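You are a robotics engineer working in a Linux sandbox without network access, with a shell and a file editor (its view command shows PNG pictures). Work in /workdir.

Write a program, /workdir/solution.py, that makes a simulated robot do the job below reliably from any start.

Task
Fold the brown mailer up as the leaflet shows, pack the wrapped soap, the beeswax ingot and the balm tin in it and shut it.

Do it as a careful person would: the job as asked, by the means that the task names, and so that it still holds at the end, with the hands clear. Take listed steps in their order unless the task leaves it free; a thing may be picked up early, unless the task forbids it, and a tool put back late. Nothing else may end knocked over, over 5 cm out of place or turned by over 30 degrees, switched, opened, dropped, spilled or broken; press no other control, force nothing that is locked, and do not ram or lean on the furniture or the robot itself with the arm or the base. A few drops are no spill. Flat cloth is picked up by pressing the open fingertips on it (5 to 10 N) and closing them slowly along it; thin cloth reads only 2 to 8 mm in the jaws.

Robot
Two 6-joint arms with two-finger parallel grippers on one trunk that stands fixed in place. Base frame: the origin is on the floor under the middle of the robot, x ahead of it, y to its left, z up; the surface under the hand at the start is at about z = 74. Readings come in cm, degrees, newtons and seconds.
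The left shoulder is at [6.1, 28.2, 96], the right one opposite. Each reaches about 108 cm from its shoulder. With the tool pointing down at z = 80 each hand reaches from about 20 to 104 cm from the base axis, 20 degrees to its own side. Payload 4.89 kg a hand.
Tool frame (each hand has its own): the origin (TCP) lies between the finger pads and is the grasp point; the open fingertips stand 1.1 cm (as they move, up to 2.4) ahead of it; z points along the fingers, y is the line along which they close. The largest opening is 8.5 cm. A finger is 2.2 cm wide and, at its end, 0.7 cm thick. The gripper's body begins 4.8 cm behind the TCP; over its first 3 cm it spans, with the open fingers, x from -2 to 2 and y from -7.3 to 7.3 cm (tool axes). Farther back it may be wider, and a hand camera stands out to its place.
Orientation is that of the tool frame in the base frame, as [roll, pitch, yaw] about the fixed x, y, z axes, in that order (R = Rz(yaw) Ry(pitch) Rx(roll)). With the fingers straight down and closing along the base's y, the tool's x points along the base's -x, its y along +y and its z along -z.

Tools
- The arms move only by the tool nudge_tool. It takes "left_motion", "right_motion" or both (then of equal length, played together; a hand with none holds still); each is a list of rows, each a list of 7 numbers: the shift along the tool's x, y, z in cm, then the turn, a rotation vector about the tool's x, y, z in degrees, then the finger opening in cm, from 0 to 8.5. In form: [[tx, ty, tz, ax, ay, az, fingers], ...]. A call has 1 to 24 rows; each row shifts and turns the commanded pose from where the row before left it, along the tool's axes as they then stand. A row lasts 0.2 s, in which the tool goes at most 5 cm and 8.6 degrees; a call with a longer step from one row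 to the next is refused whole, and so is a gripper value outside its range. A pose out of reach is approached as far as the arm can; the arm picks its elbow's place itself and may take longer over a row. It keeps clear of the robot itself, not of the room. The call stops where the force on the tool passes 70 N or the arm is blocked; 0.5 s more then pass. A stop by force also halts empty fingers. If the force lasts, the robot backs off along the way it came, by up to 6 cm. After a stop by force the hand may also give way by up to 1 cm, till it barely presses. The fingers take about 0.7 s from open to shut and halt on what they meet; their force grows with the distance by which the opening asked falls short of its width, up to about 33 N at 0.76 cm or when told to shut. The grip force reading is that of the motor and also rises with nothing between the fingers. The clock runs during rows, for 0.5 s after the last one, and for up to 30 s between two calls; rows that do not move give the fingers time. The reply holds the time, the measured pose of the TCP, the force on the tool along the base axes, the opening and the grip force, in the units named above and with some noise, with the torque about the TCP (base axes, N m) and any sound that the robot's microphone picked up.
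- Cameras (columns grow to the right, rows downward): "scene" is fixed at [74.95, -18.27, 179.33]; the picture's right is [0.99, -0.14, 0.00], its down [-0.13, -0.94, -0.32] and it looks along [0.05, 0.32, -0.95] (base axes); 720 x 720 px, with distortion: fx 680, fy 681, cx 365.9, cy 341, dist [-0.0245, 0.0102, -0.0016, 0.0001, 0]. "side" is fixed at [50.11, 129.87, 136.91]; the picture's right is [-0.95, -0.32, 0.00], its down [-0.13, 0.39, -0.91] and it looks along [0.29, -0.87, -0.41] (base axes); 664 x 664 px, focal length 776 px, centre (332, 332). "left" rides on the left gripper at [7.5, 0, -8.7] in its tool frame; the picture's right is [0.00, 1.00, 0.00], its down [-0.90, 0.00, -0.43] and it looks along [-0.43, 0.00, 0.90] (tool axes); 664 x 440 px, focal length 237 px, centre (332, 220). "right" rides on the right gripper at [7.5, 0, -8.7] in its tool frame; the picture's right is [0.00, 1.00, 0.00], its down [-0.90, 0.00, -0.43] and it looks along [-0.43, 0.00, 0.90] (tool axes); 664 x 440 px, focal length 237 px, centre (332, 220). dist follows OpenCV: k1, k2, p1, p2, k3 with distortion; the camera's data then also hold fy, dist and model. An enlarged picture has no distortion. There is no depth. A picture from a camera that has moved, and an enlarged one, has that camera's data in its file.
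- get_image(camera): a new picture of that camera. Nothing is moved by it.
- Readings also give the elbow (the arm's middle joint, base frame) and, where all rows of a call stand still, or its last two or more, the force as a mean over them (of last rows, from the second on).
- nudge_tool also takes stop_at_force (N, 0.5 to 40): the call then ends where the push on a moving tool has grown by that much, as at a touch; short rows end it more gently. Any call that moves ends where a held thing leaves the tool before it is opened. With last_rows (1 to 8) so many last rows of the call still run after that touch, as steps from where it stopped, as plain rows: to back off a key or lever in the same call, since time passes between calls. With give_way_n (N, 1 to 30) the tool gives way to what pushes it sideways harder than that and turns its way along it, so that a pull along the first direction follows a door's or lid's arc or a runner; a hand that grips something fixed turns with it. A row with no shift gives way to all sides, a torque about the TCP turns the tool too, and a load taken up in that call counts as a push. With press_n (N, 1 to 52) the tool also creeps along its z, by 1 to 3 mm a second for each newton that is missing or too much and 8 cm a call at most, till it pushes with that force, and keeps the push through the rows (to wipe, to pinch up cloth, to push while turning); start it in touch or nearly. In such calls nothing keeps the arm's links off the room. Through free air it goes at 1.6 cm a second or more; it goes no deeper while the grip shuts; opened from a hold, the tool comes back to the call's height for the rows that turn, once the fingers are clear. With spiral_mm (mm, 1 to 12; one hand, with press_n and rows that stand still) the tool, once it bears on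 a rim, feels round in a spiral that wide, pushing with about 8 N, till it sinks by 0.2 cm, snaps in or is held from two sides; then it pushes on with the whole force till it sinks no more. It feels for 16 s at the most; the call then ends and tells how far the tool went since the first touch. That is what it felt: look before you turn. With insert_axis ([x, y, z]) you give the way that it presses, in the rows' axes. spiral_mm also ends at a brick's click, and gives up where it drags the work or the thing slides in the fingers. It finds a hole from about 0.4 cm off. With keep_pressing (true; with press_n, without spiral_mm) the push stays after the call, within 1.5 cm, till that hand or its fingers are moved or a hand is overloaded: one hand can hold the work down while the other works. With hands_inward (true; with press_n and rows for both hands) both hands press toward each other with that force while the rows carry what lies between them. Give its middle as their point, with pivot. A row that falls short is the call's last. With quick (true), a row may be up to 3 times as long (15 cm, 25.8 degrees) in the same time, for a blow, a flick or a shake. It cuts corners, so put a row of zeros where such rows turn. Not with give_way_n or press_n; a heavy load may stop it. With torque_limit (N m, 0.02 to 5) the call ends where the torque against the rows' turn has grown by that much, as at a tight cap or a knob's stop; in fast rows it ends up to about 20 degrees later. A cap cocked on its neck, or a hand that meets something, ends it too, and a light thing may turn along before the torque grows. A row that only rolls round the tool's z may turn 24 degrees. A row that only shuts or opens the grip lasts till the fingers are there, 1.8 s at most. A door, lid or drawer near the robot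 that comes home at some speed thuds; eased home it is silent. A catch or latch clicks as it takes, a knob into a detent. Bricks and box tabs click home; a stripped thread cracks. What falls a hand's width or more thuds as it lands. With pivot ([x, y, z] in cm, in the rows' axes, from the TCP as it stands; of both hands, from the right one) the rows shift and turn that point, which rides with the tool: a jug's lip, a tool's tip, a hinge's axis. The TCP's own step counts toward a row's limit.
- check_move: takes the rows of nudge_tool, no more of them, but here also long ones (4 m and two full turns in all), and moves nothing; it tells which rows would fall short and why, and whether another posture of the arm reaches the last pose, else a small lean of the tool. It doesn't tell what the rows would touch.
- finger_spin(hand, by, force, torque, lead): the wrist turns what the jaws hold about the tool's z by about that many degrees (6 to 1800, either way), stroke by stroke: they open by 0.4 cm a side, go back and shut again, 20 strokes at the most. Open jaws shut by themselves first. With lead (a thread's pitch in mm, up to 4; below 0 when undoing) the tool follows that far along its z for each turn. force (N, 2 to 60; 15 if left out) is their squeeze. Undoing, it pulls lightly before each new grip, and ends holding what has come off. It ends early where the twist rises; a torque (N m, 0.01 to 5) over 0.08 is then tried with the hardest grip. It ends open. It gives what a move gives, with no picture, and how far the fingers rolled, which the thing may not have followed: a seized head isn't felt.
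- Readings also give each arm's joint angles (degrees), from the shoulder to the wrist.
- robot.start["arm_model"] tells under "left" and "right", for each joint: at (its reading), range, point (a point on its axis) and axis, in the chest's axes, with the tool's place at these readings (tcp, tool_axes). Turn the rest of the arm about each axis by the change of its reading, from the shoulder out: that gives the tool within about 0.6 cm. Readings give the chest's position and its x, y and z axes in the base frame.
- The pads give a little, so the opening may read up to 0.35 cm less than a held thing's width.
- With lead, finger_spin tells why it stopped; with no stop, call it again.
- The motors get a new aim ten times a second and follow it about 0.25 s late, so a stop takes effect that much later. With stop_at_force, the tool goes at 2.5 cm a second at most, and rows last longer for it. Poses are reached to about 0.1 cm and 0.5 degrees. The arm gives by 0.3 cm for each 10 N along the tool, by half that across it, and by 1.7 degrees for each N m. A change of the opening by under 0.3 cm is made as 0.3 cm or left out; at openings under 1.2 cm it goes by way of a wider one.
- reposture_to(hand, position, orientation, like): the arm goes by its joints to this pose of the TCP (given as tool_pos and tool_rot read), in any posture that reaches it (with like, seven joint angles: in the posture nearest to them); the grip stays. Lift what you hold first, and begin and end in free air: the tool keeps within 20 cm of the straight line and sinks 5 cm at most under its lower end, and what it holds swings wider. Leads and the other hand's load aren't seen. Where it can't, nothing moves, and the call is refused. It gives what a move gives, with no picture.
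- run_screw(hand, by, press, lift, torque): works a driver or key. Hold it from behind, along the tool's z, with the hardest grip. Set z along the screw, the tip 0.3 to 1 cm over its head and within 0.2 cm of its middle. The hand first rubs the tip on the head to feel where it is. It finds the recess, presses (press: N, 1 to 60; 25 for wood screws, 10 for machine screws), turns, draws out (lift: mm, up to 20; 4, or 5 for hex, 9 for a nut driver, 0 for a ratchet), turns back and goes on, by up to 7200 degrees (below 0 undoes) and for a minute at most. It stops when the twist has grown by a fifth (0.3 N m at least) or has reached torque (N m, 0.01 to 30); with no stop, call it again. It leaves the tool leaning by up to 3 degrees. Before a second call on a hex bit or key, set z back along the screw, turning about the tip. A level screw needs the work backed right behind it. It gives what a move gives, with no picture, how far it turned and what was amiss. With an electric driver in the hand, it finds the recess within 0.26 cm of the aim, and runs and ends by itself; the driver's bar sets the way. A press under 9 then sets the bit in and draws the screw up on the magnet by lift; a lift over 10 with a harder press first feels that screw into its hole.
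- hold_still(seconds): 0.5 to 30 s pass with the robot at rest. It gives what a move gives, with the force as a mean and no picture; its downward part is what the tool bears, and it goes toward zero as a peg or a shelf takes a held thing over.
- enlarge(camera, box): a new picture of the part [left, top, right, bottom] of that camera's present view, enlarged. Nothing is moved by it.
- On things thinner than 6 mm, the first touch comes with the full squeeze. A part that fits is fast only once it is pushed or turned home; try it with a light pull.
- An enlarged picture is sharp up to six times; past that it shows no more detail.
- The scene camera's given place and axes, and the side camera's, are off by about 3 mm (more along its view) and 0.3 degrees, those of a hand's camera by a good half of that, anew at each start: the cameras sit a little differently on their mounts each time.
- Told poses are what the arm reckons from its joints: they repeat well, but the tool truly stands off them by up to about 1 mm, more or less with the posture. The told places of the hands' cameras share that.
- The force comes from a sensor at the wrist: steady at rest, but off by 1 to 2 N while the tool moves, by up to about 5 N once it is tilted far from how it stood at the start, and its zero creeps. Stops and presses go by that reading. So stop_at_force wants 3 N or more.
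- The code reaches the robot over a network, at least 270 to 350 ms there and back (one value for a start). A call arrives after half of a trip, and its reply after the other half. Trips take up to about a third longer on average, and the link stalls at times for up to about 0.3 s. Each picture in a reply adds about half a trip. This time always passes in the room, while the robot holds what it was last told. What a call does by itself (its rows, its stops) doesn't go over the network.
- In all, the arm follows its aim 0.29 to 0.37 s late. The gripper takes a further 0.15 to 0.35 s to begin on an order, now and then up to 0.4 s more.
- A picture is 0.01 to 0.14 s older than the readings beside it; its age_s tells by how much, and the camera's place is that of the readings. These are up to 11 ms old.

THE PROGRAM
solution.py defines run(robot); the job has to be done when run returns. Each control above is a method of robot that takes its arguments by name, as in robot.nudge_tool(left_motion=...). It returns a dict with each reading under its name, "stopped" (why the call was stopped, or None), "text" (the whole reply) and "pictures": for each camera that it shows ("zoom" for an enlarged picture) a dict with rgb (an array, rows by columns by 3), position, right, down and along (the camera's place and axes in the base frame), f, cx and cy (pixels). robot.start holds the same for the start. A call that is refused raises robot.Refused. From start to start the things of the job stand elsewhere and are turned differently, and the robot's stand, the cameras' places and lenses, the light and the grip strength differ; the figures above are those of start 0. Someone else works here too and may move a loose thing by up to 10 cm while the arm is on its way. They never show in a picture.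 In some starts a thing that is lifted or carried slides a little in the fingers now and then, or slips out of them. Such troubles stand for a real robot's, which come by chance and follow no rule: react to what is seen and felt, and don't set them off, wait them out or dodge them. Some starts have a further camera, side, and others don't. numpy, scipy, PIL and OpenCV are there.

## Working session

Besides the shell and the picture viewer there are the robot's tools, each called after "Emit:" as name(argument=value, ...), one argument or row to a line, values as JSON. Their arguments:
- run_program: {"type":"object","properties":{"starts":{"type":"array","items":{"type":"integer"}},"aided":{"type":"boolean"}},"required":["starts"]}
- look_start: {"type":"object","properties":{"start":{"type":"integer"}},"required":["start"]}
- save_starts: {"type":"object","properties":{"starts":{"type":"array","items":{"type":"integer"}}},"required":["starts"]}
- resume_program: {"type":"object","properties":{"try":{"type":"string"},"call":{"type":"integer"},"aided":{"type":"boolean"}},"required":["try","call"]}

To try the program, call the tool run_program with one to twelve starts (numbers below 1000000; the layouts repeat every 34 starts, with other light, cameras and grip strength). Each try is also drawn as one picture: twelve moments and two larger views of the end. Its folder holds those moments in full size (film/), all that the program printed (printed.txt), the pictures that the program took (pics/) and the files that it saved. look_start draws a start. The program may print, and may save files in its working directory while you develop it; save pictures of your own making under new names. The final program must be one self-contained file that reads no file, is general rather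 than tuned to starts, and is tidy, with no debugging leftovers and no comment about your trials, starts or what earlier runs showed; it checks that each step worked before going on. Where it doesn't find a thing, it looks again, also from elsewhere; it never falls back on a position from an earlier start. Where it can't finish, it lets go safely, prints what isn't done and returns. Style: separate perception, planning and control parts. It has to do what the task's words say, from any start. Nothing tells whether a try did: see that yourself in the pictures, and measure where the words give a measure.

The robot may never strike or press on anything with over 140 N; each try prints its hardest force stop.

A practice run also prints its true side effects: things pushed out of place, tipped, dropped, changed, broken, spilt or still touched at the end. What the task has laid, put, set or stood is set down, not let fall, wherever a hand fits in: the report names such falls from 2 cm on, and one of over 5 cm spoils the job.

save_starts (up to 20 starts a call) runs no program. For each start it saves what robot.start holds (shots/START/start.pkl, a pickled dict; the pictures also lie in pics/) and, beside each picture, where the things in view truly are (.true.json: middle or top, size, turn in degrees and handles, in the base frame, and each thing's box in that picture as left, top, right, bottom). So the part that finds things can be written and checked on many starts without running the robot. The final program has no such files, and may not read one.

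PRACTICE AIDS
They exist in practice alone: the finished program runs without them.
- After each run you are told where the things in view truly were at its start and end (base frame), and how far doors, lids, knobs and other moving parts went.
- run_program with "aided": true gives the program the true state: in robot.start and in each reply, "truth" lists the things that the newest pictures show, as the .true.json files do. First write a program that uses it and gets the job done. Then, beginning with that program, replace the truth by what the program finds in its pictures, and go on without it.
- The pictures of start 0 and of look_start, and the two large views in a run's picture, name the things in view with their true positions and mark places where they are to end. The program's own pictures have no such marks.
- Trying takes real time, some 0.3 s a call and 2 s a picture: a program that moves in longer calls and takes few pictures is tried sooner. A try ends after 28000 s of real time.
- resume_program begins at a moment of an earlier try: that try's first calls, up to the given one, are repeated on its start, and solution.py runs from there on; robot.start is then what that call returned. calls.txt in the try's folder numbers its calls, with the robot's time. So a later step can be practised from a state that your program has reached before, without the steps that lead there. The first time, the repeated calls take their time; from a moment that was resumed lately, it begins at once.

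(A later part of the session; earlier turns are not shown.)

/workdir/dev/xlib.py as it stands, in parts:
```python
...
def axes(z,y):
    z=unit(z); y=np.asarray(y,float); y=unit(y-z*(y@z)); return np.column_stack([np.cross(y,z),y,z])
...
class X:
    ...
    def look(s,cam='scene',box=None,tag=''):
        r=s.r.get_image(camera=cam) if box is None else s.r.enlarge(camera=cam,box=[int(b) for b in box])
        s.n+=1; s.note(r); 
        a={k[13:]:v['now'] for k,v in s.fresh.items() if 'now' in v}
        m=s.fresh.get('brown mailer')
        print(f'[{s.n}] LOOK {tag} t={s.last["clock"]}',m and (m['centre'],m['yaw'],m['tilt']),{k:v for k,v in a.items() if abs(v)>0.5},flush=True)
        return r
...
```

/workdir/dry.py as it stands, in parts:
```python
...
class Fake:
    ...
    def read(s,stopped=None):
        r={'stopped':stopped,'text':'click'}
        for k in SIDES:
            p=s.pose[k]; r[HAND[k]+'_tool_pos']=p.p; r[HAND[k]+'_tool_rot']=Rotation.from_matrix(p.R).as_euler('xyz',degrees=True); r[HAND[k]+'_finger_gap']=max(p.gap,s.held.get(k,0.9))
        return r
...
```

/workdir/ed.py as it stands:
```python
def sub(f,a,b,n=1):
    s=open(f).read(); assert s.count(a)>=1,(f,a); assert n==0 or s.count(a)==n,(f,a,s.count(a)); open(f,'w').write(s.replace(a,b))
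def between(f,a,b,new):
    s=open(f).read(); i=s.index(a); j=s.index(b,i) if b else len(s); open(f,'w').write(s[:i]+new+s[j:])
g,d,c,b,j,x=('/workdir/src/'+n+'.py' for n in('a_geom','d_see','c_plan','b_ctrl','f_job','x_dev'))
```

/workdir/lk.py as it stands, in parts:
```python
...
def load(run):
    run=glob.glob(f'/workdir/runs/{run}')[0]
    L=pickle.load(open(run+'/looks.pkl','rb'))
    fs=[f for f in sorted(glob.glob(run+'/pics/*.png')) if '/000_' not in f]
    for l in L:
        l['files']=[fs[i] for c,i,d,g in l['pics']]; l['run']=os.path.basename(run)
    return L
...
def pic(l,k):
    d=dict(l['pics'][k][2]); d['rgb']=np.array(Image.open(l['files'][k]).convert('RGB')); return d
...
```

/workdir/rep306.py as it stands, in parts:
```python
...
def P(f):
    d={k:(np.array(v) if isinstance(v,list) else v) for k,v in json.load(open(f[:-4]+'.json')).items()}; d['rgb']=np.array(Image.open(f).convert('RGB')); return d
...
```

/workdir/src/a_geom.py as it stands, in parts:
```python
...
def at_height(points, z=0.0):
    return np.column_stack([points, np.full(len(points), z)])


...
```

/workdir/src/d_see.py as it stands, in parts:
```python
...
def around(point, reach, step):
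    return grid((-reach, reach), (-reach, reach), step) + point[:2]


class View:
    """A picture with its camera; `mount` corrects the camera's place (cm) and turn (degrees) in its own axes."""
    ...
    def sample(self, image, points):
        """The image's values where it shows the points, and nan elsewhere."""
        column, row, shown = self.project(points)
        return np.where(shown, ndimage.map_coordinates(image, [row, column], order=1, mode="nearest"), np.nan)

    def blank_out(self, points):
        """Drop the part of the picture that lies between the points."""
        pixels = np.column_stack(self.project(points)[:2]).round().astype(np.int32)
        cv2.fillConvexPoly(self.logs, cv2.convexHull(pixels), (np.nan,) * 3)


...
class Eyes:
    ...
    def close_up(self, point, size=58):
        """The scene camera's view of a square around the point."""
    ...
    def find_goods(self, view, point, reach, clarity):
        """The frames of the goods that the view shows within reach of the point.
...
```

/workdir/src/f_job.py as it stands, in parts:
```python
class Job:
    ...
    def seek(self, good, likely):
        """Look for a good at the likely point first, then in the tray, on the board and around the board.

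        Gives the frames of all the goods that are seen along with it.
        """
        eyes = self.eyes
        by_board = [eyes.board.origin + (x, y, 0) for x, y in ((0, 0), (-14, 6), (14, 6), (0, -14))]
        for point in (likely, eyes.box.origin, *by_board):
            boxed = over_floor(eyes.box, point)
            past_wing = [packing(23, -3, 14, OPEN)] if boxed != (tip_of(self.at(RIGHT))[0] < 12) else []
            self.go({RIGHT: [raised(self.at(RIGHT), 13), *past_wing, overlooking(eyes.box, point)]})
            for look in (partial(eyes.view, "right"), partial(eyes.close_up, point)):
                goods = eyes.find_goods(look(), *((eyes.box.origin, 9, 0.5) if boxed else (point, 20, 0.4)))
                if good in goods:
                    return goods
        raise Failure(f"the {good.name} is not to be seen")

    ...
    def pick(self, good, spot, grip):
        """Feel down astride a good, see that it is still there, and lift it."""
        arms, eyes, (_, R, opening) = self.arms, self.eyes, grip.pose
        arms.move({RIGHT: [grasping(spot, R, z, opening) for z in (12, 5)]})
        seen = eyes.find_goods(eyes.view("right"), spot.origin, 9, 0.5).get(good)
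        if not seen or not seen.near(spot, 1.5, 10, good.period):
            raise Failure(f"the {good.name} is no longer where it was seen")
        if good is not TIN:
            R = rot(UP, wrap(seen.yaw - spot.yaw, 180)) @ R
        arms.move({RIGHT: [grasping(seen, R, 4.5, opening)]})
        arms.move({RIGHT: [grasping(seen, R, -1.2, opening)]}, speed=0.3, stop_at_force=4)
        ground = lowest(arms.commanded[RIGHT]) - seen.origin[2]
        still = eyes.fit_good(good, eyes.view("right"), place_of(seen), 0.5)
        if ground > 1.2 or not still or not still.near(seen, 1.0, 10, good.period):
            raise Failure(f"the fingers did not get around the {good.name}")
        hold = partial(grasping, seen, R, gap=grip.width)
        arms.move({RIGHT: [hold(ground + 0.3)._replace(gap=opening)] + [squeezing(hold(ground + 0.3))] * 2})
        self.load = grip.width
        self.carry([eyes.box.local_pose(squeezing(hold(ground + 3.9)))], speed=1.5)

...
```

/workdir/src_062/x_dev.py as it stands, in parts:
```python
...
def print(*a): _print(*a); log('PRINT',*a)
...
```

```bash
cd /workdir; python3 - <<'E'
exec(open('ed.py').read())
sub(d,'''    def blank_out(self, points):
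''','''    def washed_out(self, point, reach):
        """Whether glare has taken the colour out of the picture within reach of the point."""
        clipped = (np.asarray(self.picture["rgb"])[..., 1] >= 250).astype(float)
        samples = self.sample(clipped, at_height(around(point, reach, 1), point[2]))
        return np.nansum(samples) > 0.2 * np.isfinite(samples).sum()

    def blank_out(self, points):
''')
sub(j,'''            for look in (partial(eyes.view, "right"), partial(eyes.close_up, point)):
                goods = eyes.find_goods(look(), *((eyes.box.origin, 9, 0.5) if boxed else (point, 20, 0.4)))
''','''            middle, reach, clarity = (eyes.box.origin, 9, 0.5) if boxed else (point, 20, 0.4)
            views = eyes.view("right"), eyes.close_up(point)
            for view in sorted(views, key=lambda view: view.washed_out(middle, reach)):
                goods = eyes.find_goods(view, middle, reach, clarity)
''')
sub(j,'''        seen = eyes.find_goods(eyes.view("right"), spot.origin, 9, 0.5).get(good)
''','''        view = eyes.view("right")
        seen = spot if view.washed_out(spot.origin, 6) else eyes.find_goods(view, spot.origin, 9, 0.5).get(good)
''')
E
./mk final; python3 - <<'E'
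import pickle,glob,numpy as np,collections
from rep306 import S
import lk
res=collections.defaultdict(list)
for run in sorted(glob.glob('runs/057*')+glob.glob('runs/06[12]*')):
    for l in lk.load(run[5:]):
        if l['kind'] not in('find_goods','fit_good') or not l['pics']: continue
        cam=l['pics'][-1][0]; v=S.View(cam,{k:(np.array(x) if isinstance(x,list) else x) for k,x in lk.pic(l,-1).items()},np.array(l['after']['mounts'][cam]))
        if l['kind']=='find_goods': pt,reach=np.array(l['args'][0]),(l['args'][1] if l['tag'].startswith('seek') else 6)
        else:
            t=[x for x in l['truth'].values() if x['name'] in [g.name for g in S.GOODS]]
            c=v.eye+v.axes[:,2]*(75-v.eye[2])/v.axes[2,2]; pt=np.array(min((x['centre'] for x in t),key=lambda p:np.linalg.norm(p-c))) if t else c; reach=6
        s=v.sample((v.picture['rgb'][...,1]>=250).astype(float),S.at_height(S.around(pt,reach,1),pt[2]))
        res[l['tag'][:4],l['kind'],cam].append((round(float(np.nanmean(s)),2),run[-3:]))
for k,v in res.items(): print(k,len(v),sorted(v)[::-1][:7])
from rep318 import e,run,P
for n,pt,reach in ((247,e.board.origin,20),(251,(83,-17.8,75),6),(260,(76,-6.6,74),20),(271,(72.6,-4.6,74),20),(272,(72.6,-4.6,74),20),(276,(83,-17.8,75),6),(279,(83,-17.8,75),6)):
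    f=glob.glob(f'{run}/pics/{n}_*.png')[0]; cam='right' if 'right' in f else 'scene'
    print(n,cam,S.View(cam,P(f),e.mounts[cam]).washed_out(np.array(pt,float),reach),end='; ')
E
grep -E "LOOK (seek|pick)" runs/062_start249/log.txt | cut -c1-190
```

```text
1621 solution.py
('seek', 'find_goods', 'right') 230 [(0.92, '249'), (0.4, '218'), (0.12, '233'), (0.08, '249'), (0.06, '218'), (0.04, '218'), (0.04, '215')]
('pick', 'find_goods', 'right') 124 [(0.13, '218'), (0.11, '249'), (0.07, '218'), (0.03, '233'), (0.03, '218'), (0.03, '210'), (0.03, '207')]
('pick', 'fit_good', 'right') 112 [(0.16, '249'), (0.14, '218'), (0.07, '249'), (0.03, '215'), (0.02, '218'), (0.02, '217'), (0.01, '249')]
('seek', 'find_goods', 'scene') 4 [(0.01, '215'), (0.0, '225'), (0.0, '204'), (0.0, '202')]
247 right True; 251 right True; 260 right True; 271 right True; 272 scene False; 276 right True; 279 right False; [225] LOOK seek<pack right | soap [29.2 12.9] -70 err 0.1 | ingot [32.5  5.4] -67 err 0.1 | tin [35.8 -2.3] 1 err 0.1 =1.00 =0.78 =0.64
[228] LOOK pick<fetch right | soap [29.2 12.8] -67 err 0.1 | ingot [32.3  5.4] -66 err 0.2 =0.96 =0.93
[231] LOOK pick<fetch fit_good =0.94 wrapped soap right -> [82.09 -7.26 22.78] box [29.13 12.84  0.9 ] err [0.09 0.14] -0
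[248] LOOK seek<pack right | soap [-5.5  0.4] 1 err 0.1 =1.00
[251] LOOK seek<pack right | ingot [32.6  5.5] -67 err 0.2 | tin [35.9 -2.3] 0 err 0.1 =1.00 =0.76
[254] LOOK pick<fetch right | ingot [32.7  5.3] -67 err 0.2 | tin [35.8 -2.2] 1 err 0.1 =0.96 =0.98 =0.44
[257] LOOK pick<fetch fit_good =0.97 beeswax ingot right -> [ 74.49 -10.78  22.95] box [32.7   5.31  0.9 ] err [-0.01 -0.18] -0
[273] LOOK seek<pack right | soap [-5.5  0.4] 1 err 0.1 | ingot [6.4 0.3] -3 err 0.3 =0.95 =0.99
[276] LOOK seek<pack right | soap [31.3 12.7] -69 err 39.0 | tin [35.8 -2.2] 1 err 0.1 =1.00 =0.63 =0.18
[279] LOOK pick<fetch right | tin [35.8 -2.2] 1 err 0.1 =1.00
[282] LOOK pick<fetch fit_good =1.00 balm tin right -> [ 66.92 -13.92   0.03] box [35.86 -2.24  0.9 ] err [-0.08 -0.12] 7
[295] LOOK seek<pack right | soap [-5.5  0.3] 1 err 0.1 | ingot [6.6 0.4] -4 err 0.3 | tin [1.  1.3] 0 err 0.1 =1.00 =0.97 =0.91
```

Emit:
run_program(
  starts=[318,249],
)

```text
start 318: the program ran to its end; ended at 858 s after 353 calls; force stops 0; side effects: none; picture: runs/067_start318/film.png
truly, at the start (base frame, cm): brown mailer middle [81.0, 28.4, 74.1], turned -167.0 degrees; wrapped soap middle [83.0, -17.8, 75.8], turned -119.0 degrees; brown mailer inside top [81.1, 28.0, 74.3], turned -167.0 degrees; beeswax ingot middle [75.8, -13.8, 75.7], turned -119.0 degrees; balm tin middle [68.7, -9.8, 75.7], turned -119.0 degrees; brown mailer right front ear middle [66.3, 35.0, 74.1], turned to -0.0 degrees (shut 90.0, open 0.0); brown mailer right outer wall middle [67.6, 25.4, 74.1], turned to 0.0 degrees (shut 90.0, open 0.0); brown mailer right wall top middle [63.9, 24.5, 74.1], turned to 0.0 degrees (shut 90.0, open 0.0); brown mailer right inner wall middle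 [60.3, 23.7, 74.1], turned to 0.0 degrees (shut 90.0, open 0.0); brown mailer front wall middle [78.8, 37.9, 74.1], turned to 0.0 degrees (shut 90.0, open 0.0); brown mailer right back ear middle [70.6, 16.1, 74.1], turned to 0.0 degrees (shut 90.0, open 0.0); brown mailer back wall middle [83.1, 18.8, 74.1], turned to -0.0 degrees (shut 90.0, open 0.0); order board middle [75.8, -13.8, 74.4], turned -119.0 degrees; brown mailer right lid wing middle [73.8, 6.8, 74.1], turned to 0.0 degrees (shut 90.0, open 0.0); brown mailer left front ear middle [91.4, 40.7, 74.1], turned to -0.0 degrees (shut 90.0, open 0.0); brown mailer left outer wall middle [94.4, 31.5, 74.1], turned to 0.0 degrees (shut 90.0, open 0.0)
truly, at the end (base frame, cm): brown mailer middle [69.4, 24.4, 74.1], turned -89.0 degrees; wrapped soap middle [70.0, 30.0, 75.2], turned -178.0 degrees; brown mailer inside top [69.8, 24.4, 74.3], turned -89.0 degrees; beeswax ingot middle [70.1, 17.9, 75.1], turned 178.0 degrees; balm tin middle [71.3, 23.6, 75.1], turned -119.0 degrees; brown mailer left wall top middle [69.3, 34.4, 80.9], turned to 92.1 degrees (shut 90.0, open 0.0); brown mailer left front ear middle [65.8, 34.3, 77.5], turned to 89.6 degrees (shut 90.0, open 0.0); brown mailer right wall top middle [69.5, 14.3, 81.0], turned to 87.0 degrees (shut 90.0, open 0.0); brown mailer right front ear middle [66.0, 14.3, 77.5], turned to 89.6 degrees (shut 90.0, open 0.0); brown mailer left outer wall middle [69.3, 34.7, 77.6], turned to 89.6 degrees (shut 90.0, open 0.0); brown mailer left inner wall middle [69.3, 34.0, 77.6], turned to 87.3 degrees (shut 90.0, open 0.0); brown mailer left lid wing middle [69.4, 33.6, 78.2], turned to 89.3 degrees (shut 90.0, open 0.0); brown mailer right outer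 wall middle [69.5, 14.0, 77.6], turned to 89.6 degrees (shut 90.0, open 0.0); brown mailer right inner wall middle [69.5, 14.7, 77.6], turned to 92.4 degrees (shut 90.0, open 0.0); brown mailer right lid wing middle [69.6, 15.1, 78.2], turned to 89.1 degrees (shut 90.0, open 0.0); brown mailer left back ear middle [72.8, 34.4, 77.4], turned to 89.6 degrees (shut 90.0, open 0.0)
truly, parts that move: brown mailer right front ear turns from 90 (shut) to 0 (open) degrees: -0 at the start, -8 to 145.8 on the way, 89.6 at the end; brown mailer right outer wall turns from 90 (shut) to 0 (open) degrees: 0 at the start, 0 to 94.6 on the way, 89.6 at the end; brown mailer right wall top turns from 90 (shut) to 0 (open) degrees: 0 at the start, -0.7 to 91.7 on the way, 87 at the end; brown mailer right inner wall turns from 90 (shut) to 0 (open) degrees: 0 at the start, 0 to 113.5 on the way, 92.4 at the end; brown mailer front wall turns from 90 (shut) to 0 (open) degrees: 0 at the start, -2 to 138.8 on the way, 89.3 at the end; brown mailer right back ear turns from 90 (shut) to 0 (open) degrees: 0 at the start, -6.9 to 141.5 on the way, 89.6 at the end; brown mailer back wall turns from 90 (shut) to 0 (open) degrees: -0 at the start, -1.4 to 139.3 on the way, 91.1 at the end; brown mailer right lid wing turns from 90 (shut) to 0 (open) degrees: 0 at the start, -1.8 to 149.9 on the way, 89.1 at the end
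The mailer is folded, packed and shut.

start 249: the program ran to its end; ended at 867 s after 370 calls; force stops 0; side effects: none; picture: runs/067_start249/film.png
truly, at the start (base frame, cm): brown mailer middle [74.0, 28.7, 74.1], turned -44.0 degrees; wrapped soap middle [82.0, -7.4, 75.8], turned -67.0 degrees; brown mailer inside top [74.3, 29.0, 74.3], turned -44.0 degrees; beeswax ingot middle [74.5, -10.6, 75.7], turned -67.0 degrees; balm tin middle [67.0, -13.8, 75.7], turned -67.0 degrees; brown mailer left front ear middle [58.0, 30.6, 74.1], turned to -0.0 degrees (shut 90.0, open 0.0); brown mailer left wall top middle [61.3, 40.8, 74.1], turned to 0.0 degrees (shut 90.0, open 0.0); brown mailer left inner wall middle [58.7, 43.3, 74.1], turned to 0.0 degrees (shut 90.0, open 0.0); brown mailer left outer wall middle [64.0, 38.2, 74.1], turned to 0.0 degrees (shut 90.0, open 0.0); brown mailer left back ear middle [71.3, 44.6, 74.1], turned to 0.0 degrees (shut 90.0, open 0.0); order board middle [74.5, -10.6, 74.4], turned -67.0 degrees; brown mailer front wall middle [67.3, 21.7, 74.1], turned to 0.0 degrees (shut 90.0, open 0.0); brown mailer back wall middle [80.8, 35.9, 74.1], turned to -0.0 degrees (shut 90.0, open 0.0); brown mailer left lid wing middle [78.9, 51.0, 74.1], turned to 0.0 degrees (shut 90.0, open 0.0)
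truly, at the end (base frame, cm): brown mailer middle [69.7, 22.0, 74.1], turned -91.0 degrees; wrapped soap middle [70.0, 27.6, 75.2], turned 180.0 degrees; brown mailer inside top [70.1, 22.0, 74.3], turned -91.0 degrees; beeswax ingot middle [69.5, 15.3, 75.1], turned -7.0 degrees; balm tin middle [71.0, 21.0, 75.1], turned -68.0 degrees; brown mailer right wall top middle [69.5, 12.0, 81.0], turned to 88.2 degrees (shut 90.0, open 0.0); brown mailer right front ear middle [65.9, 12.0, 77.5], turned to 89.6 degrees (shut 90.0, open 0.0); brown mailer left wall top middle [69.9, 32.0, 80.9], turned to 91.9 degrees (shut 90.0, open 0.0); brown mailer left front ear middle [66.3, 32.1, 77.5], turned to 89.6 degrees (shut 90.0, open 0.0); brown mailer right outer wall middle [69.5, 11.6, 77.6], turned to 89.6 degrees (shut 90.0, open 0.0); brown mailer left outer wall middle [69.9, 32.3, 77.6], turned to 89.6 degrees (shut 90.0, open 0.0); order board middle [74.5, -10.6, 74.4], turned -67.0 degrees; brown mailer right inner wall middle [69.5, 12.3, 77.6], turned to 91.2 degrees (shut 90.0, open 0.0); brown mailer right lid wing middle [69.5, 12.7, 78.2], turned to 89.1 degrees (shut 90.0, open 0.0); brown mailer left inner wall middle [69.9, 31.6, 77.6], turned to 87.5 degrees (shut 90.0, open 0.0); brown mailer left lid wing middle [69.9, 31.2, 78.2], turned to 89.1 degrees (shut 90.0, open 0.0)
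truly, parts that move: brown mailer left front ear turns from 90 (shut) to 0 (open) degrees: -0 at the start, -7 to 156.9 on the way, 89.6 at the end; brown mailer left wall top turns from 90 (shut) to 0 (open) degrees: 0 at the start, 0 to 99.4 on the way, 91.9 at the end; brown mailer left inner wall turns from 90 (shut) to 0 (open) degrees: 0 at the start, 0 to 106.9 on the way, 87.5 at the end; brown mailer left outer wall turns from 90 (shut) to 0 (open) degrees: 0 at the start, 0 to 90.4 on the way, 89.6 at the end; brown mailer left back ear turns from 90 (shut) to 0 (open) degrees: 0 at the start, -1.1 to 153.2 on the way, 89.6 at the end; brown mailer front wall turns from 90 (shut) to 0 (open) degrees: 0 at the start, -2 to 138.3 on the way, 89.4 at the end; brown mailer back wall turns from 90 (shut) to 0 (open) degrees: -0 at the start, -1.5 to 139.1 on the way, 91 at the end; brown mailer left lid wing turns from 90 (shut) to 0 (open) degrees: 0 at the start, -0.1 to 149.8 on the way, 89.1 at the end
The mailer is folded, packed and shut.
```

```bash
cd /workdir && wc -l solution.py && md5sum solution.py && ls && ls runs 2>/dev/null | tail
```

```text
1621 solution.py
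19aa9326aff8d0d1b0a8d77c8af81293  solution.py
calstat.py
clr.py
dev
dry.py
ed.py
edges.py
final_063.py
final_065.py
geo.py
kin.py
lay.py
layouts.json
lg
lgs
lk.py
mk
mkres.py
mont.py
ortho.py
pics
pl
pt.py
rep306.py
rep318.py
runs
sh.py
shots
solution.py
src
src_051
src_062
start0
t1.py
t2.py
066_start316
066_start317
066_start318
066_start319
066_start320
066_start321
066_start322
066_start323
067_start249
067_start318
```

Emit:
run_program(
  starts=[324,325,326,327,328,329,330,331,332,333,334,335],
  aided=false,
)

```text
start 324: the program ran to its end; ended at 834 s after 355 calls; force stops 0; side effects: none; picture: runs/068_start324/film.png
truly, at the start (base frame, cm): brown mailer middle [73.5, 24.5, 74.1], turned -111.0 degrees; wrapped soap middle [70.7, -14.0, 75.8], turned 4.0 degrees; brown mailer inside top [73.9, 24.4, 74.3], turned -111.0 degrees; beeswax ingot middle [71.3, -22.2, 75.7], turned 4.0 degrees; balm tin middle [71.9, -30.4, 75.7], turned 4.0 degrees; brown mailer right front ear middle [59.8, 16.1, 74.1], turned to -0.0 degrees (shut 90.0, open 0.0); brown mailer front wall middle [64.4, 28.1, 74.1], turned to 0.0 degrees (shut 90.0, open 0.0); order board middle [71.3, -22.2, 74.4], turned 4.0 degrees; brown mailer right outer wall middle [68.5, 11.7, 74.1], turned to 0.0 degrees (shut 90.0, open 0.0); brown mailer right wall top middle [67.1, 8.2, 74.1], turned to 0.0 degrees (shut 90.0, open 0.0); brown mailer right inner wall middle [65.7, 4.8, 74.1], turned to 0.0 degrees (shut 90.0, open 0.0); brown mailer left front ear middle [69.2, 40.0, 74.1], turned to -0.0 degrees (shut 90.0, open 0.0); brown mailer right back ear middle [77.8, 9.0, 74.1], turned to 0.0 degrees (shut 90.0, open 0.0); brown mailer back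 wall middle [82.6, 20.9, 74.1], turned to -0.0 degrees (shut 90.0, open 0.0); brown mailer left outer wall middle [78.5, 37.3, 74.1], turned to 0.0 degrees (shut 90.0, open 0.0); brown mailer left wall top middle [79.9, 40.8, 74.1], turned to 0.0 degrees (shut 90.0, open 0.0)
truly, at the end (base frame, cm): brown mailer middle [69.5, 22.0, 74.1], turned -90.0 degrees; wrapped soap middle [69.8, 27.9, 75.2], turned 0.0 degrees; brown mailer inside top [69.9, 22.0, 74.3], turned -90.0 degrees; beeswax ingot middle [69.6, 15.4, 75.1], turned -3.0 degrees; balm tin middle [70.9, 21.2, 75.1], turned 4.0 degrees; brown mailer right wall top middle [69.4, 12.0, 80.9], turned to 91.6 degrees (shut 90.0, open 0.0); brown mailer left wall top middle [69.6, 32.1, 80.9], turned to 92.0 degrees (shut 90.0, open 0.0); brown mailer right front ear middle [65.9, 12.1, 77.5], turned to 89.6 degrees (shut 90.0, open 0.0); brown mailer left front ear middle [66.1, 32.1, 77.5], turned to 89.6 degrees (shut 90.0, open 0.0); brown mailer right outer wall middle [69.4, 11.7, 77.6], turned to 89.6 degrees (shut 90.0, open 0.0); brown mailer left outer wall middle [69.6, 32.4, 77.6], turned to 89.6 degrees (shut 90.0, open 0.0); brown mailer right inner wall middle [69.4, 12.4, 77.6], turned to 87.8 degrees (shut 90.0, open 0.0); brown mailer right lid wing middle [69.5, 12.8, 78.2], turned to 89.1 degrees (shut 90.0, open 0.0); brown mailer left inner wall middle [69.6, 31.7, 77.6], turned to 87.4 degrees (shut 90.0, open 0.0); brown mailer left lid wing middle [69.7, 31.3, 78.2], turned to 89.1 degrees (shut 90.0, open 0.0); brown mailer right back ear middle [72.9, 12.0, 77.4], turned to 89.6 degrees (shut 90.0, open 0.0)
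truly, parts that move: brown mailer right front ear turns from 90 (shut) to 0 (open) degrees: -0 at the start, -6.6 to 144.7 on the way, 89.6 at the end; brown mailer front wall turns from 90 (shut) to 0 (open) degrees: 0 at the start, -2.1 to 138.2 on the way, 89.3 at the end; brown mailer right outer wall turns from 90 (shut) to 0 (open) degrees: 0 at the start, 0 to 94.8 on the way, 89.6 at the end; brown mailer right wall top turns from 90 (shut) to 0 (open) degrees: 0 at the start, -0.8 to 98.6 on the way, 91.6 at the end; brown mailer right inner wall turns from 90 (shut) to 0 (open) degrees: 0 at the start, 0 to 108 on the way, 87.8 at the end; brown mailer left front ear turns from 90 (shut) to 0 (open) degrees: -0 at the start, -6.6 to 156.8 on the way, 89.6 at the end; brown mailer right back ear turns from 90 (shut) to 0 (open) degrees: 0 at the start, -8.2 to 140.8 on the way, 89.6 at the end; brown mailer back wall turns from 90 (shut) to 0 (open) degrees: -0 at the start, -1.2 to 139.9 on the way, 91 at the end
The mailer is folded, packed and shut.

start 325: the program ran to its end; ended at 854 s after 368 calls; force stops 0; side effects: none; picture: runs/068_start325/film.png
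truly, at the start (base frame, cm): brown mailer middle [73.8, 25.0, 74.1], turned -42.0 degrees; wrapped soap middle [82.9, -1.7, 75.8], turned -32.0 degrees; brown mailer inside top [74.1, 25.3, 74.3], turned -42.0 degrees; beeswax ingot middle [78.6, -8.6, 75.7], turned -32.0 degrees; balm tin middle [74.2, -15.6, 75.7], turned -32.0 degrees; brown mailer left front ear middle [57.8, 26.3, 74.1], turned to -0.0 degrees (shut 90.0, open 0.0); brown mailer left outer wall middle [63.6, 34.1, 74.1], turned to 0.0 degrees (shut 90.0, open 0.0); brown mailer left wall top middle [60.8, 36.6, 74.1], turned to 0.0 degrees (shut 90.0, open 0.0); brown mailer left inner wall middle [58.1, 39.1, 74.1], turned to 0.0 degrees (shut 90.0, open 0.0); brown mailer front wall middle [67.3, 17.7, 74.1], turned to 0.0 degrees (shut 90.0, open 0.0); brown mailer left back ear middle [70.7, 40.7, 74.1], turned to 0.0 degrees (shut 90.0, open 0.0); brown mailer back wall middle [80.4, 32.3, 74.1], turned to -0.0 degrees (shut 90.0, open 0.0); brown mailer right front ear middle [77.0, 9.2, 74.1], turned to -0.0 degrees (shut 90.0, open 0.0); brown mailer right outer wall middle [84.1, 15.8, 74.1], turned to 0.0 degrees (shut 90.0, open 0.0); order board middle [78.6, -8.6, 74.4], turned -32.0 degrees; brown mailer left lid wing middle [78.1, 47.3, 74.1], turned to 0.0 degrees (shut 90.0, open 0.0)
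truly, at the end (base frame, cm): brown mailer middle [69.7, 24.5, 74.1], turned -92.0 degrees; wrapped soap middle [70.1, 30.4, 75.2], turned -1.0 degrees; brown mailer inside top [70.1, 24.5, 74.3], turned -92.0 degrees; beeswax ingot middle [69.8, 18.0, 75.1], turned -3.0 degrees; balm tin middle [71.2, 23.8, 75.1], turned -34.0 degrees; brown mailer left front ear middle [66.4, 34.6, 77.5], turned to 89.6 degrees (shut 90.0, open 0.0); brown mailer left wall top middle [70.0, 34.5, 80.9], turned to 92.2 degrees (shut 90.0, open 0.0); brown mailer right wall top middle [69.4, 14.5, 81.0], turned to 89.1 degrees (shut 90.0, open 0.0); brown mailer right front ear middle [65.8, 14.6, 77.5], turned to 89.6 degrees (shut 90.0, open 0.0); brown mailer left outer wall middle [70.0, 34.9, 77.6], turned to 89.6 degrees (shut 90.0, open 0.0); brown mailer right outer wall middle [69.4, 14.2, 77.6], turned to 89.6 degrees (shut 90.0, open 0.0); brown mailer left inner wall middle [70.0, 34.1, 77.6], turned to 87.2 degrees (shut 90.0, open 0.0); brown mailer left lid wing middle [70.0, 33.7, 78.2], turned to 89.5 degrees (shut 90.0, open 0.0); brown mailer right inner wall middle [69.4, 14.9, 77.6], turned to 90.3 degrees (shut 90.0, open 0.0); brown mailer right lid wing middle [69.5, 15.3, 78.2], turned to 89.1 degrees (shut 90.0, open 0.0); brown mailer left back ear middle [73.4, 34.4, 77.4], turned to 89.6 degrees (shut 90.0, open 0.0)
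truly, parts that move: brown mailer left front ear turns from 90 (shut) to 0 (open) degrees: -0 at the start, -5.7 to 156.3 on the way, 89.6 at the end; brown mailer left outer wall turns from 90 (shut) to 0 (open) degrees: 0 at the start, 0 to 90.4 on the way, 89.6 at the end; brown mailer left wall top turns from 90 (shut) to 0 (open) degrees: 0 at the start, 0 to 99 on the way, 92.2 at the end; brown mailer left inner wall turns from 90 (shut) to 0 (open) degrees: 0 at the start, 0 to 108.6 on the way, 87.2 at the end; brown mailer front wall turns from 90 (shut) to 0 (open) degrees: 0 at the start, -1.9 to 137.7 on the way, 89.3 at the end; brown mailer left back ear turns from 90 (shut) to 0 (open) degrees: 0 at the start, -1.2 to 152.5 on the way, 89.6 at the end; brown mailer back wall turns from 90 (shut) to 0 (open) degrees: -0 at the start, -1.1 to 138.8 on the way, 91 at the end; brown mailer right front ear turns from 90 (shut) to 0 (open) degrees: -0 at the start, -5.7 to 145.8 on the way, 89.6 at the end
The mailer is folded, packed and shut.

start 326: the program ran to its end; ended at 818 s after 351 calls; force stops 0; side effects: none; picture: runs/068_start326/film.png
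truly, at the start (base frame, cm): brown mailer middle [71.4, 29.0, 74.1], turned -103.0 degrees; wrapped soap middle [74.2, -4.2, 75.8], turned 27.0 degrees; brown mailer inside top [71.8, 28.9, 74.3], turned -103.0 degrees; beeswax ingot middle [78.0, -11.5, 75.7], turned 27.0 degrees; balm tin middle [81.7, -18.8, 75.7], turned 27.0 degrees; brown mailer front wall middle [61.9, 31.2, 74.1], turned to 0.0 degrees (shut 90.0, open 0.0); brown mailer right front ear middle [59.1, 18.7, 74.1], turned to -0.0 degrees (shut 90.0, open 0.0); brown mailer left front ear middle [65.0, 43.7, 74.1], turned to -0.0 degrees (shut 90.0, open 0.0); brown mailer right outer wall middle [68.3, 15.6, 74.1], turned to 0.0 degrees (shut 90.0, open 0.0); brown mailer left outer wall middle [74.6, 42.4, 74.1], turned to 0.0 degrees (shut 90.0, open 0.0); brown mailer right wall top middle [67.4, 12.0, 74.1], turned to 0.0 degrees (shut 90.0, open 0.0); brown mailer left wall top middle [75.5, 46.0, 74.1], turned to 0.0 degrees (shut 90.0, open 0.0); brown mailer right inner wall middle [66.6, 8.4, 74.1], turned to 0.0 degrees (shut 90.0, open 0.0); brown mailer back wall middle [81.0, 26.7, 74.1], turned to -0.0 degrees (shut 90.0, open 0.0); brown mailer left inner wall middle [76.3, 49.6, 74.1], turned to 0.0 degrees (shut 90.0, open 0.0); order board middle [78.0, -11.5, 74.4], turned 27.0 degrees
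truly, at the end (base frame, cm): brown mailer middle [69.2, 24.1, 74.1], turned -92.0 degrees; wrapped soap middle [69.6, 29.7, 75.2], turned -1.0 degrees; brown mailer inside top [69.6, 24.1, 74.3], turned -92.0 degrees; beeswax ingot middle [69.5, 17.5, 75.1], turned 1.0 degrees; balm tin middle [70.7, 23.2, 75.1], turned 25.0 degrees; brown mailer right wall top middle [68.8, 14.1, 81.0], turned to 88.9 degrees (shut 90.0, open 0.0); brown mailer left front ear middle [66.0, 34.2, 77.5], turned to 89.6 degrees (shut 90.0, open 0.0); brown mailer left wall top middle [69.6, 34.1, 80.9], turned to 91.7 degrees (shut 90.0, open 0.0); brown mailer right front ear middle [65.2, 14.2, 77.5], turned to 89.6 degrees (shut 90.0, open 0.0); brown mailer right outer wall middle [68.8, 13.7, 77.6], turned to 89.6 degrees (shut 90.0, open 0.0); brown mailer left outer wall middle [69.6, 34.4, 77.6], turned to 89.6 degrees (shut 90.0, open 0.0); brown mailer right inner wall middle [68.8, 14.5, 77.6], turned to 90.5 degrees (shut 90.0, open 0.0); brown mailer right lid wing middle [68.9, 14.9, 78.2], turned to 89.1 degrees (shut 90.0, open 0.0); brown mailer left inner wall middle [69.5, 33.7, 77.6], turned to 87.7 degrees (shut 90.0, open 0.0); brown mailer left lid wing middle [69.6, 33.3, 78.2], turned to 89.7 degrees (shut 90.0, open 0.0); brown mailer right back ear middle [72.3, 14.0, 77.4], turned to 89.6 degrees (shut 90.0, open 0.0)
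truly, parts that move: brown mailer front wall turns from 90 (shut) to 0 (open) degrees: 0 at the start, -1.6 to 137.5 on the way, 89.4 at the end; brown mailer right front ear turns from 90 (shut) to 0 (open) degrees: -0 at the start, -5.4 to 144.1 on the way, 89.6 at the end; brown mailer left front ear turns from 90 (shut) to 0 (open) degrees: -0 at the start, -5.4 to 159.1 on the way, 89.6 at the end; brown mailer right outer wall turns from 90 (shut) to 0 (open) degrees: 0 at the start, 0 to 94.6 on the way, 89.6 at the end; brown mailer left outer wall turns from 90 (shut) to 0 (open) degrees: 0 at the start, 0 to 90.4 on the way, 89.6 at the end; brown mailer right wall top turns from 90 (shut) to 0 (open) degrees: 0 at the start, -0.7 to 91.9 on the way, 88.9 at the end; brown mailer left wall top turns from 90 (shut) to 0 (open) degrees: 0 at the start, 0 to 99.2 on the way, 91.7 at the end; brown mailer right inner wall turns from 90 (shut) to 0 (open) degrees: 0 at the start, 0 to 111.1 on the way, 90.5 at the end
The mailer is folded, packed and shut.

start 327: the program ran to its end; ended at 797 s after 345 calls; force stops 0; side effects: none; picture: runs/068_start327/film.png
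truly, at the start (base frame, cm): brown mailer middle [76.1, 22.8, 74.1], turned -78.0 degrees; wrapped soap middle [92.6, -16.5, 75.8], turned -87.0 degrees; brown mailer inside top [76.5, 22.9, 74.3], turned -78.0 degrees; beeswax ingot middle [84.5, -16.9, 75.7], turned -87.0 degrees; balm tin middle [76.3, -17.3, 75.7], turned -87.0 degrees; brown mailer front wall middle [66.5, 20.8, 74.1], turned to 0.0 degrees (shut 90.0, open 0.0); brown mailer left front ear middle [64.0, 33.5, 74.1], turned to -0.0 degrees (shut 90.0, open 0.0); brown mailer right front ear middle [69.2, 8.3, 74.1], turned to -0.0 degrees (shut 90.0, open 0.0); brown mailer left outer wall middle [73.3, 36.3, 74.1], turned to 0.0 degrees (shut 90.0, open 0.0); brown mailer left wall top middle [72.5, 39.9, 74.1], turned to 0.0 degrees (shut 90.0, open 0.0); brown mailer left inner wall middle [71.8, 43.5, 74.1], turned to 0.0 degrees (shut 90.0, open 0.0); brown mailer right outer wall middle [78.9, 9.4, 74.1], turned to 0.0 degrees (shut 90.0, open 0.0)
truly, at the end (base frame, cm): brown mailer middle [69.1, 22.3, 74.1], turned -91.0 degrees; wrapped soap middle [69.7, 28.4, 75.2], turned 180.0 degrees; brown mailer inside top [69.5, 22.3, 74.3], turned -91.0 degrees; beeswax ingot middle [69.4, 15.9, 75.1], turned 176.0 degrees; balm tin middle [70.7, 21.7, 75.1], turned -88.0 degrees; brown mailer left wall top middle [69.3, 32.4, 80.9], turned to 92.0 degrees (shut 90.0, open 0.0); brown mailer right wall top middle [69.0, 12.3, 81.0], turned to 88.5 degrees (shut 90.0, open 0.0); brown mailer left front ear middle [65.8, 32.4, 77.5], turned to 89.6 degrees (shut 90.0, open 0.0); brown mailer right front ear middle [65.4, 12.4, 77.5], turned to 89.6 degrees (shut 90.0, open 0.0);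 brown mailer left outer wall middle [69.3, 32.7, 77.6], turned to 89.6 degrees (shut 90.0, open 0.0); brown mailer right outer wall middle [69.0, 12.0, 77.6], turned to 89.6 degrees (shut 90.0, open 0.0); brown mailer left inner wall middle [69.3, 32.0, 77.6], turned to 87.4 degrees (shut 90.0, open 0.0); brown mailer right inner wall middle [69.0, 12.7, 77.6], turned to 90.9 degrees (shut 90.0, open 0.0); brown mailer left lid wing middle [69.4, 31.5, 78.2], turned to 90.2 degrees (shut 90.0, open 0.0); brown mailer right lid wing middle [69.0, 13.1, 78.2], turned to 89.5 degrees (shut 90.0, open 0.0); brown mailer right back ear middle [72.4, 12.3, 77.4], turned to 89.6 degrees (shut 90.0, open 0.0)
truly, parts that move: brown mailer front wall turns from 90 (shut) to 0 (open) degrees: 0 at the start, -1.5 to 138.4 on the way, 89.4 at the end; brown mailer left front ear turns from 90 (shut) to 0 (open) degrees: -0 at the start, -7.1 to 143.5 on the way, 89.6 at the end; brown mailer right front ear turns from 90 (shut) to 0 (open) degrees: -0 at the start, -7.1 to 144 on the way, 89.6 at the end; brown mailer left outer wall turns from 90 (shut) to 0 (open) degrees: 0 at the start, 0 to 90.4 on the way, 89.6 at the end; brown mailer left wall top turns from 90 (shut) to 0 (open) degrees: 0 at the start, 0 to 99.4 on the way, 92 at the end; brown mailer left inner wall turns from 90 (shut) to 0 (open) degrees: 0 at the start, 0 to 105.3 on the way, 87.4 at the end; brown mailer right outer wall turns from 90 (shut) to 0 (open) degrees: 0 at the start, 0 to 94.5 on the way, 89.6 at the end; brown mailer right inner wall turns from 90 (shut) to 0 (open) degrees: 0 at the start, 0 to 111.3 on the way, 90.9 at the end
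The mailer is folded, packed and shut.

start 328: the program ran to its end; ended at 848 s after 365 calls; force stops 0; side effects: none; picture: runs/068_start328/film.png
truly, at the start (base frame, cm): brown mailer middle [72.8, 23.1, 74.1], turned -62.0 degrees; wrapped soap middle [78.6, -23.9, 75.8], turned -146.0 degrees; brown mailer inside top [73.1, 23.3, 74.3], turned -62.0 degrees; beeswax ingot middle [74.0, -17.1, 75.7], turned -146.0 degrees; balm tin middle [69.3, -10.3, 75.7], turned -146.0 degrees; order board middle [74.0, -17.1, 74.4], turned -146.0 degrees; brown mailer left front ear middle [58.2, 30.0, 74.1], turned to -0.0 degrees (shut 90.0, open 0.0); brown mailer front wall middle [64.1, 18.6, 74.1], turned to 0.0 degrees (shut 90.0, open 0.0); brown mailer left outer wall middle [66.4, 35.3, 74.1], turned to 0.0 degrees (shut 90.0, open 0.0); brown mailer left wall top middle [64.7, 38.6, 74.1], turned to 0.0 degrees (shut 90.0, open 0.0); brown mailer left inner wall middle [63.0, 41.8, 74.1], turned to 0.0 degrees (shut 90.0, open 0.0); brown mailer right front ear middle [70.2, 7.2, 74.1], turned to -0.0 degrees (shut 90.0, open 0.0); brown mailer left back ear middle [75.4, 39.0, 74.1], turned to 0.0 degrees (shut 90.0, open 0.0); brown mailer back wall middle [81.5, 27.7, 74.1], turned to -0.0 degrees (shut 90.0, open 0.0); brown mailer right outer wall middle [79.2, 10.9, 74.1], turned to 0.0 degrees (shut 90.0, open 0.0); brown mailer right wall top middle [80.9, 7.6, 74.1], turned to 0.0 degrees (shut 90.0, open 0.0)
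truly, at the end (base frame, cm): brown mailer middle [69.6, 21.9, 74.1], turned -91.0 degrees; wrapped soap middle [70.2, 27.5, 75.2], turned 180.0 degrees; brown mailer inside top [70.0, 21.8, 74.3], turned -91.0 degrees; beeswax ingot middle [69.9, 15.1, 75.1], turned 177.0 degrees; balm tin middle [71.1, 20.9, 75.1], turned -147.0 degrees; brown mailer right wall top middle [69.3, 11.8, 80.9], turned to 91.4 degrees (shut 90.0, open 0.0); brown mailer right front ear middle [65.8, 11.9, 77.5], turned to 89.6 degrees (shut 90.0, open 0.0); brown mailer left front ear middle [66.3, 32.0, 77.5], turned to 89.6 degrees (shut 90.0, open 0.0); brown mailer left wall top middle [69.8, 31.9, 80.9], turned to 92.1 degrees (shut 90.0, open 0.0); brown mailer right outer wall middle [69.3, 11.5, 77.6], turned to 89.6 degrees (shut 90.0, open 0.0); brown mailer left outer wall middle [69.8, 32.2, 77.6], turned to 89.6 degrees (shut 90.0, open 0.0); brown mailer right inner wall middle [69.3, 12.2, 77.6], turned to 88.0 degrees (shut 90.0, open 0.0); brown mailer right lid wing middle [69.4, 12.6, 78.2], turned to 89.1 degrees (shut 90.0, open 0.0); brown mailer left inner wall middle [69.8, 31.5, 77.6], turned to 87.2 degrees (shut 90.0, open 0.0); brown mailer left lid wing middle [69.9, 31.1, 78.2], turned to 89.1 degrees (shut 90.0, open 0.0); brown mailer right back ear middle [72.8, 11.8, 77.4], turned to 89.6 degrees (shut 90.0, open 0.0)
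truly, parts that move: brown mailer left front ear turns from 90 (shut) to 0 (open) degrees: -0 at the start, -8.2 to 154 on the way, 89.6 at the end; brown mailer front wall turns from 90 (shut) to 0 (open) degrees: 0 at the start, -1.7 to 138.9 on the way, 89.4 at the end; brown mailer left outer wall turns from 90 (shut) to 0 (open) degrees: 0 at the start, 0 to 90.4 on the way, 89.6 at the end; brown mailer left wall top turns from 90 (shut) to 0 (open) degrees: 0 at the start, 0 to 99.4 on the way, 92.1 at the end; brown mailer left inner wall turns from 90 (shut) to 0 (open) degrees: 0 at the start, 0 to 105.7 on the way, 87.2 at the end; brown mailer right front ear turns from 90 (shut) to 0 (open) degrees: -0 at the start, -8.2 to 143.2 on the way, 89.6 at the end; brown mailer left back ear turns from 90 (shut) to 0 (open) degrees: 0 at the start, -1.2 to 156.3 on the way, 89.6 at the end; brown mailer back wall turns from 90 (shut) to 0 (open) degrees: -0 at the start, -0.9 to 139.2 on the way, 90.9 at the end
The mailer is folded, packed and shut.

start 329: the program ran to its end; ended at 830 s after 371 calls; force stops 0; side effects: none; picture: runs/068_start329/film.png
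truly, at the start (base frame, cm): brown mailer middle [72.7, 31.6, 74.1], turned -45.0 degrees; wrapped soap middle [85.8, -18.8, 75.8], turned 178.0 degrees; brown mailer inside top [73.0, 31.9, 74.3], turned -45.0 degrees; beeswax ingot middle [86.0, -10.6, 75.7], turned 178.0 degrees; balm tin middle [86.2, -2.4, 75.7], turned 178.0 degrees; brown mailer left outer wall middle [63.1, 41.4, 74.1], turned to 0.0 degrees (shut 90.0, open 0.0); brown mailer left wall top middle [60.4, 44.1, 74.1], turned to 0.0 degrees (shut 90.0, open 0.0); brown mailer left back ear middle [70.6, 47.6, 74.1], turned to 0.0 degrees (shut 90.0, open 0.0); brown mailer left inner wall middle [57.9, 46.7, 74.1], turned to 0.0 degrees (shut 90.0, open 0.0); brown mailer left front ear middle [56.8, 34.0, 74.1], turned to -0.0 degrees (shut 90.0, open 0.0); brown mailer back wall middle [79.7, 38.5, 74.1], turned to -0.0 degrees (shut 90.0, open 0.0); brown mailer left lid wing middle [78.4, 53.7, 74.1], turned to 0.0 degrees (shut 90.0, open 0.0); brown mailer front wall middle [65.7, 24.8, 74.1], turned to 0.0 degrees (shut 90.0, open 0.0); brown mailer lid middle [86.6, 45.3, 74.1], turned to -0.0 degrees (shut 90.0, open 0.0); order board middle [86.0, -10.6, 74.4], turned 178.0 degrees; brown mailer right back ear middle [88.6, 29.2, 74.1], turned to 0.0 degrees (shut 90.0, open 0.0)
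truly, at the end (base frame, cm): brown mailer middle [69.4, 22.2, 74.1], turned -91.0 degrees; wrapped soap middle [69.8, 28.1, 75.2], turned -180.0 degrees; brown mailer inside top [69.8, 22.2, 74.3], turned -91.0 degrees; beeswax ingot middle [69.7, 15.6, 75.1], turned 180.0 degrees; balm tin middle [71.0, 21.4, 75.1], turned 178.0 degrees; brown mailer left wall top middle [69.5, 32.2, 80.9], turned to 92.0 degrees (shut 90.0, open 0.0); brown mailer right wall top middle [69.3, 12.2, 80.9], turned to 92.2 degrees (shut 90.0, open 0.0); brown mailer left front ear middle [66.0, 32.2, 77.5], turned to 89.6 degrees (shut 90.0, open 0.0); brown mailer right front ear middle [65.8, 12.2, 77.5], turned to 89.6 degrees (shut 90.0, open 0.0); brown mailer left outer wall middle [69.5, 32.5, 77.6], turned to 89.6 degrees (shut 90.0, open 0.0); brown mailer right outer wall middle [69.3, 11.8, 77.6], turned to 89.6 degrees (shut 90.0, open 0.0); brown mailer left inner wall middle [69.5, 31.8, 77.6], turned to 87.4 degrees (shut 90.0, open 0.0); brown mailer left lid wing middle [69.6, 31.4, 78.2], turned to 89.1 degrees (shut 90.0, open 0.0); brown mailer right inner wall middle [69.3, 12.5, 77.6], turned to 87.2 degrees (shut 90.0, open 0.0); brown mailer right lid wing middle [69.4, 13.0, 78.2], turned to 90.0 degrees (shut 90.0, open 0.0); brown mailer right back ear middle [72.8, 12.1, 77.4], turned to 89.6 degrees (shut 90.0, open 0.0)
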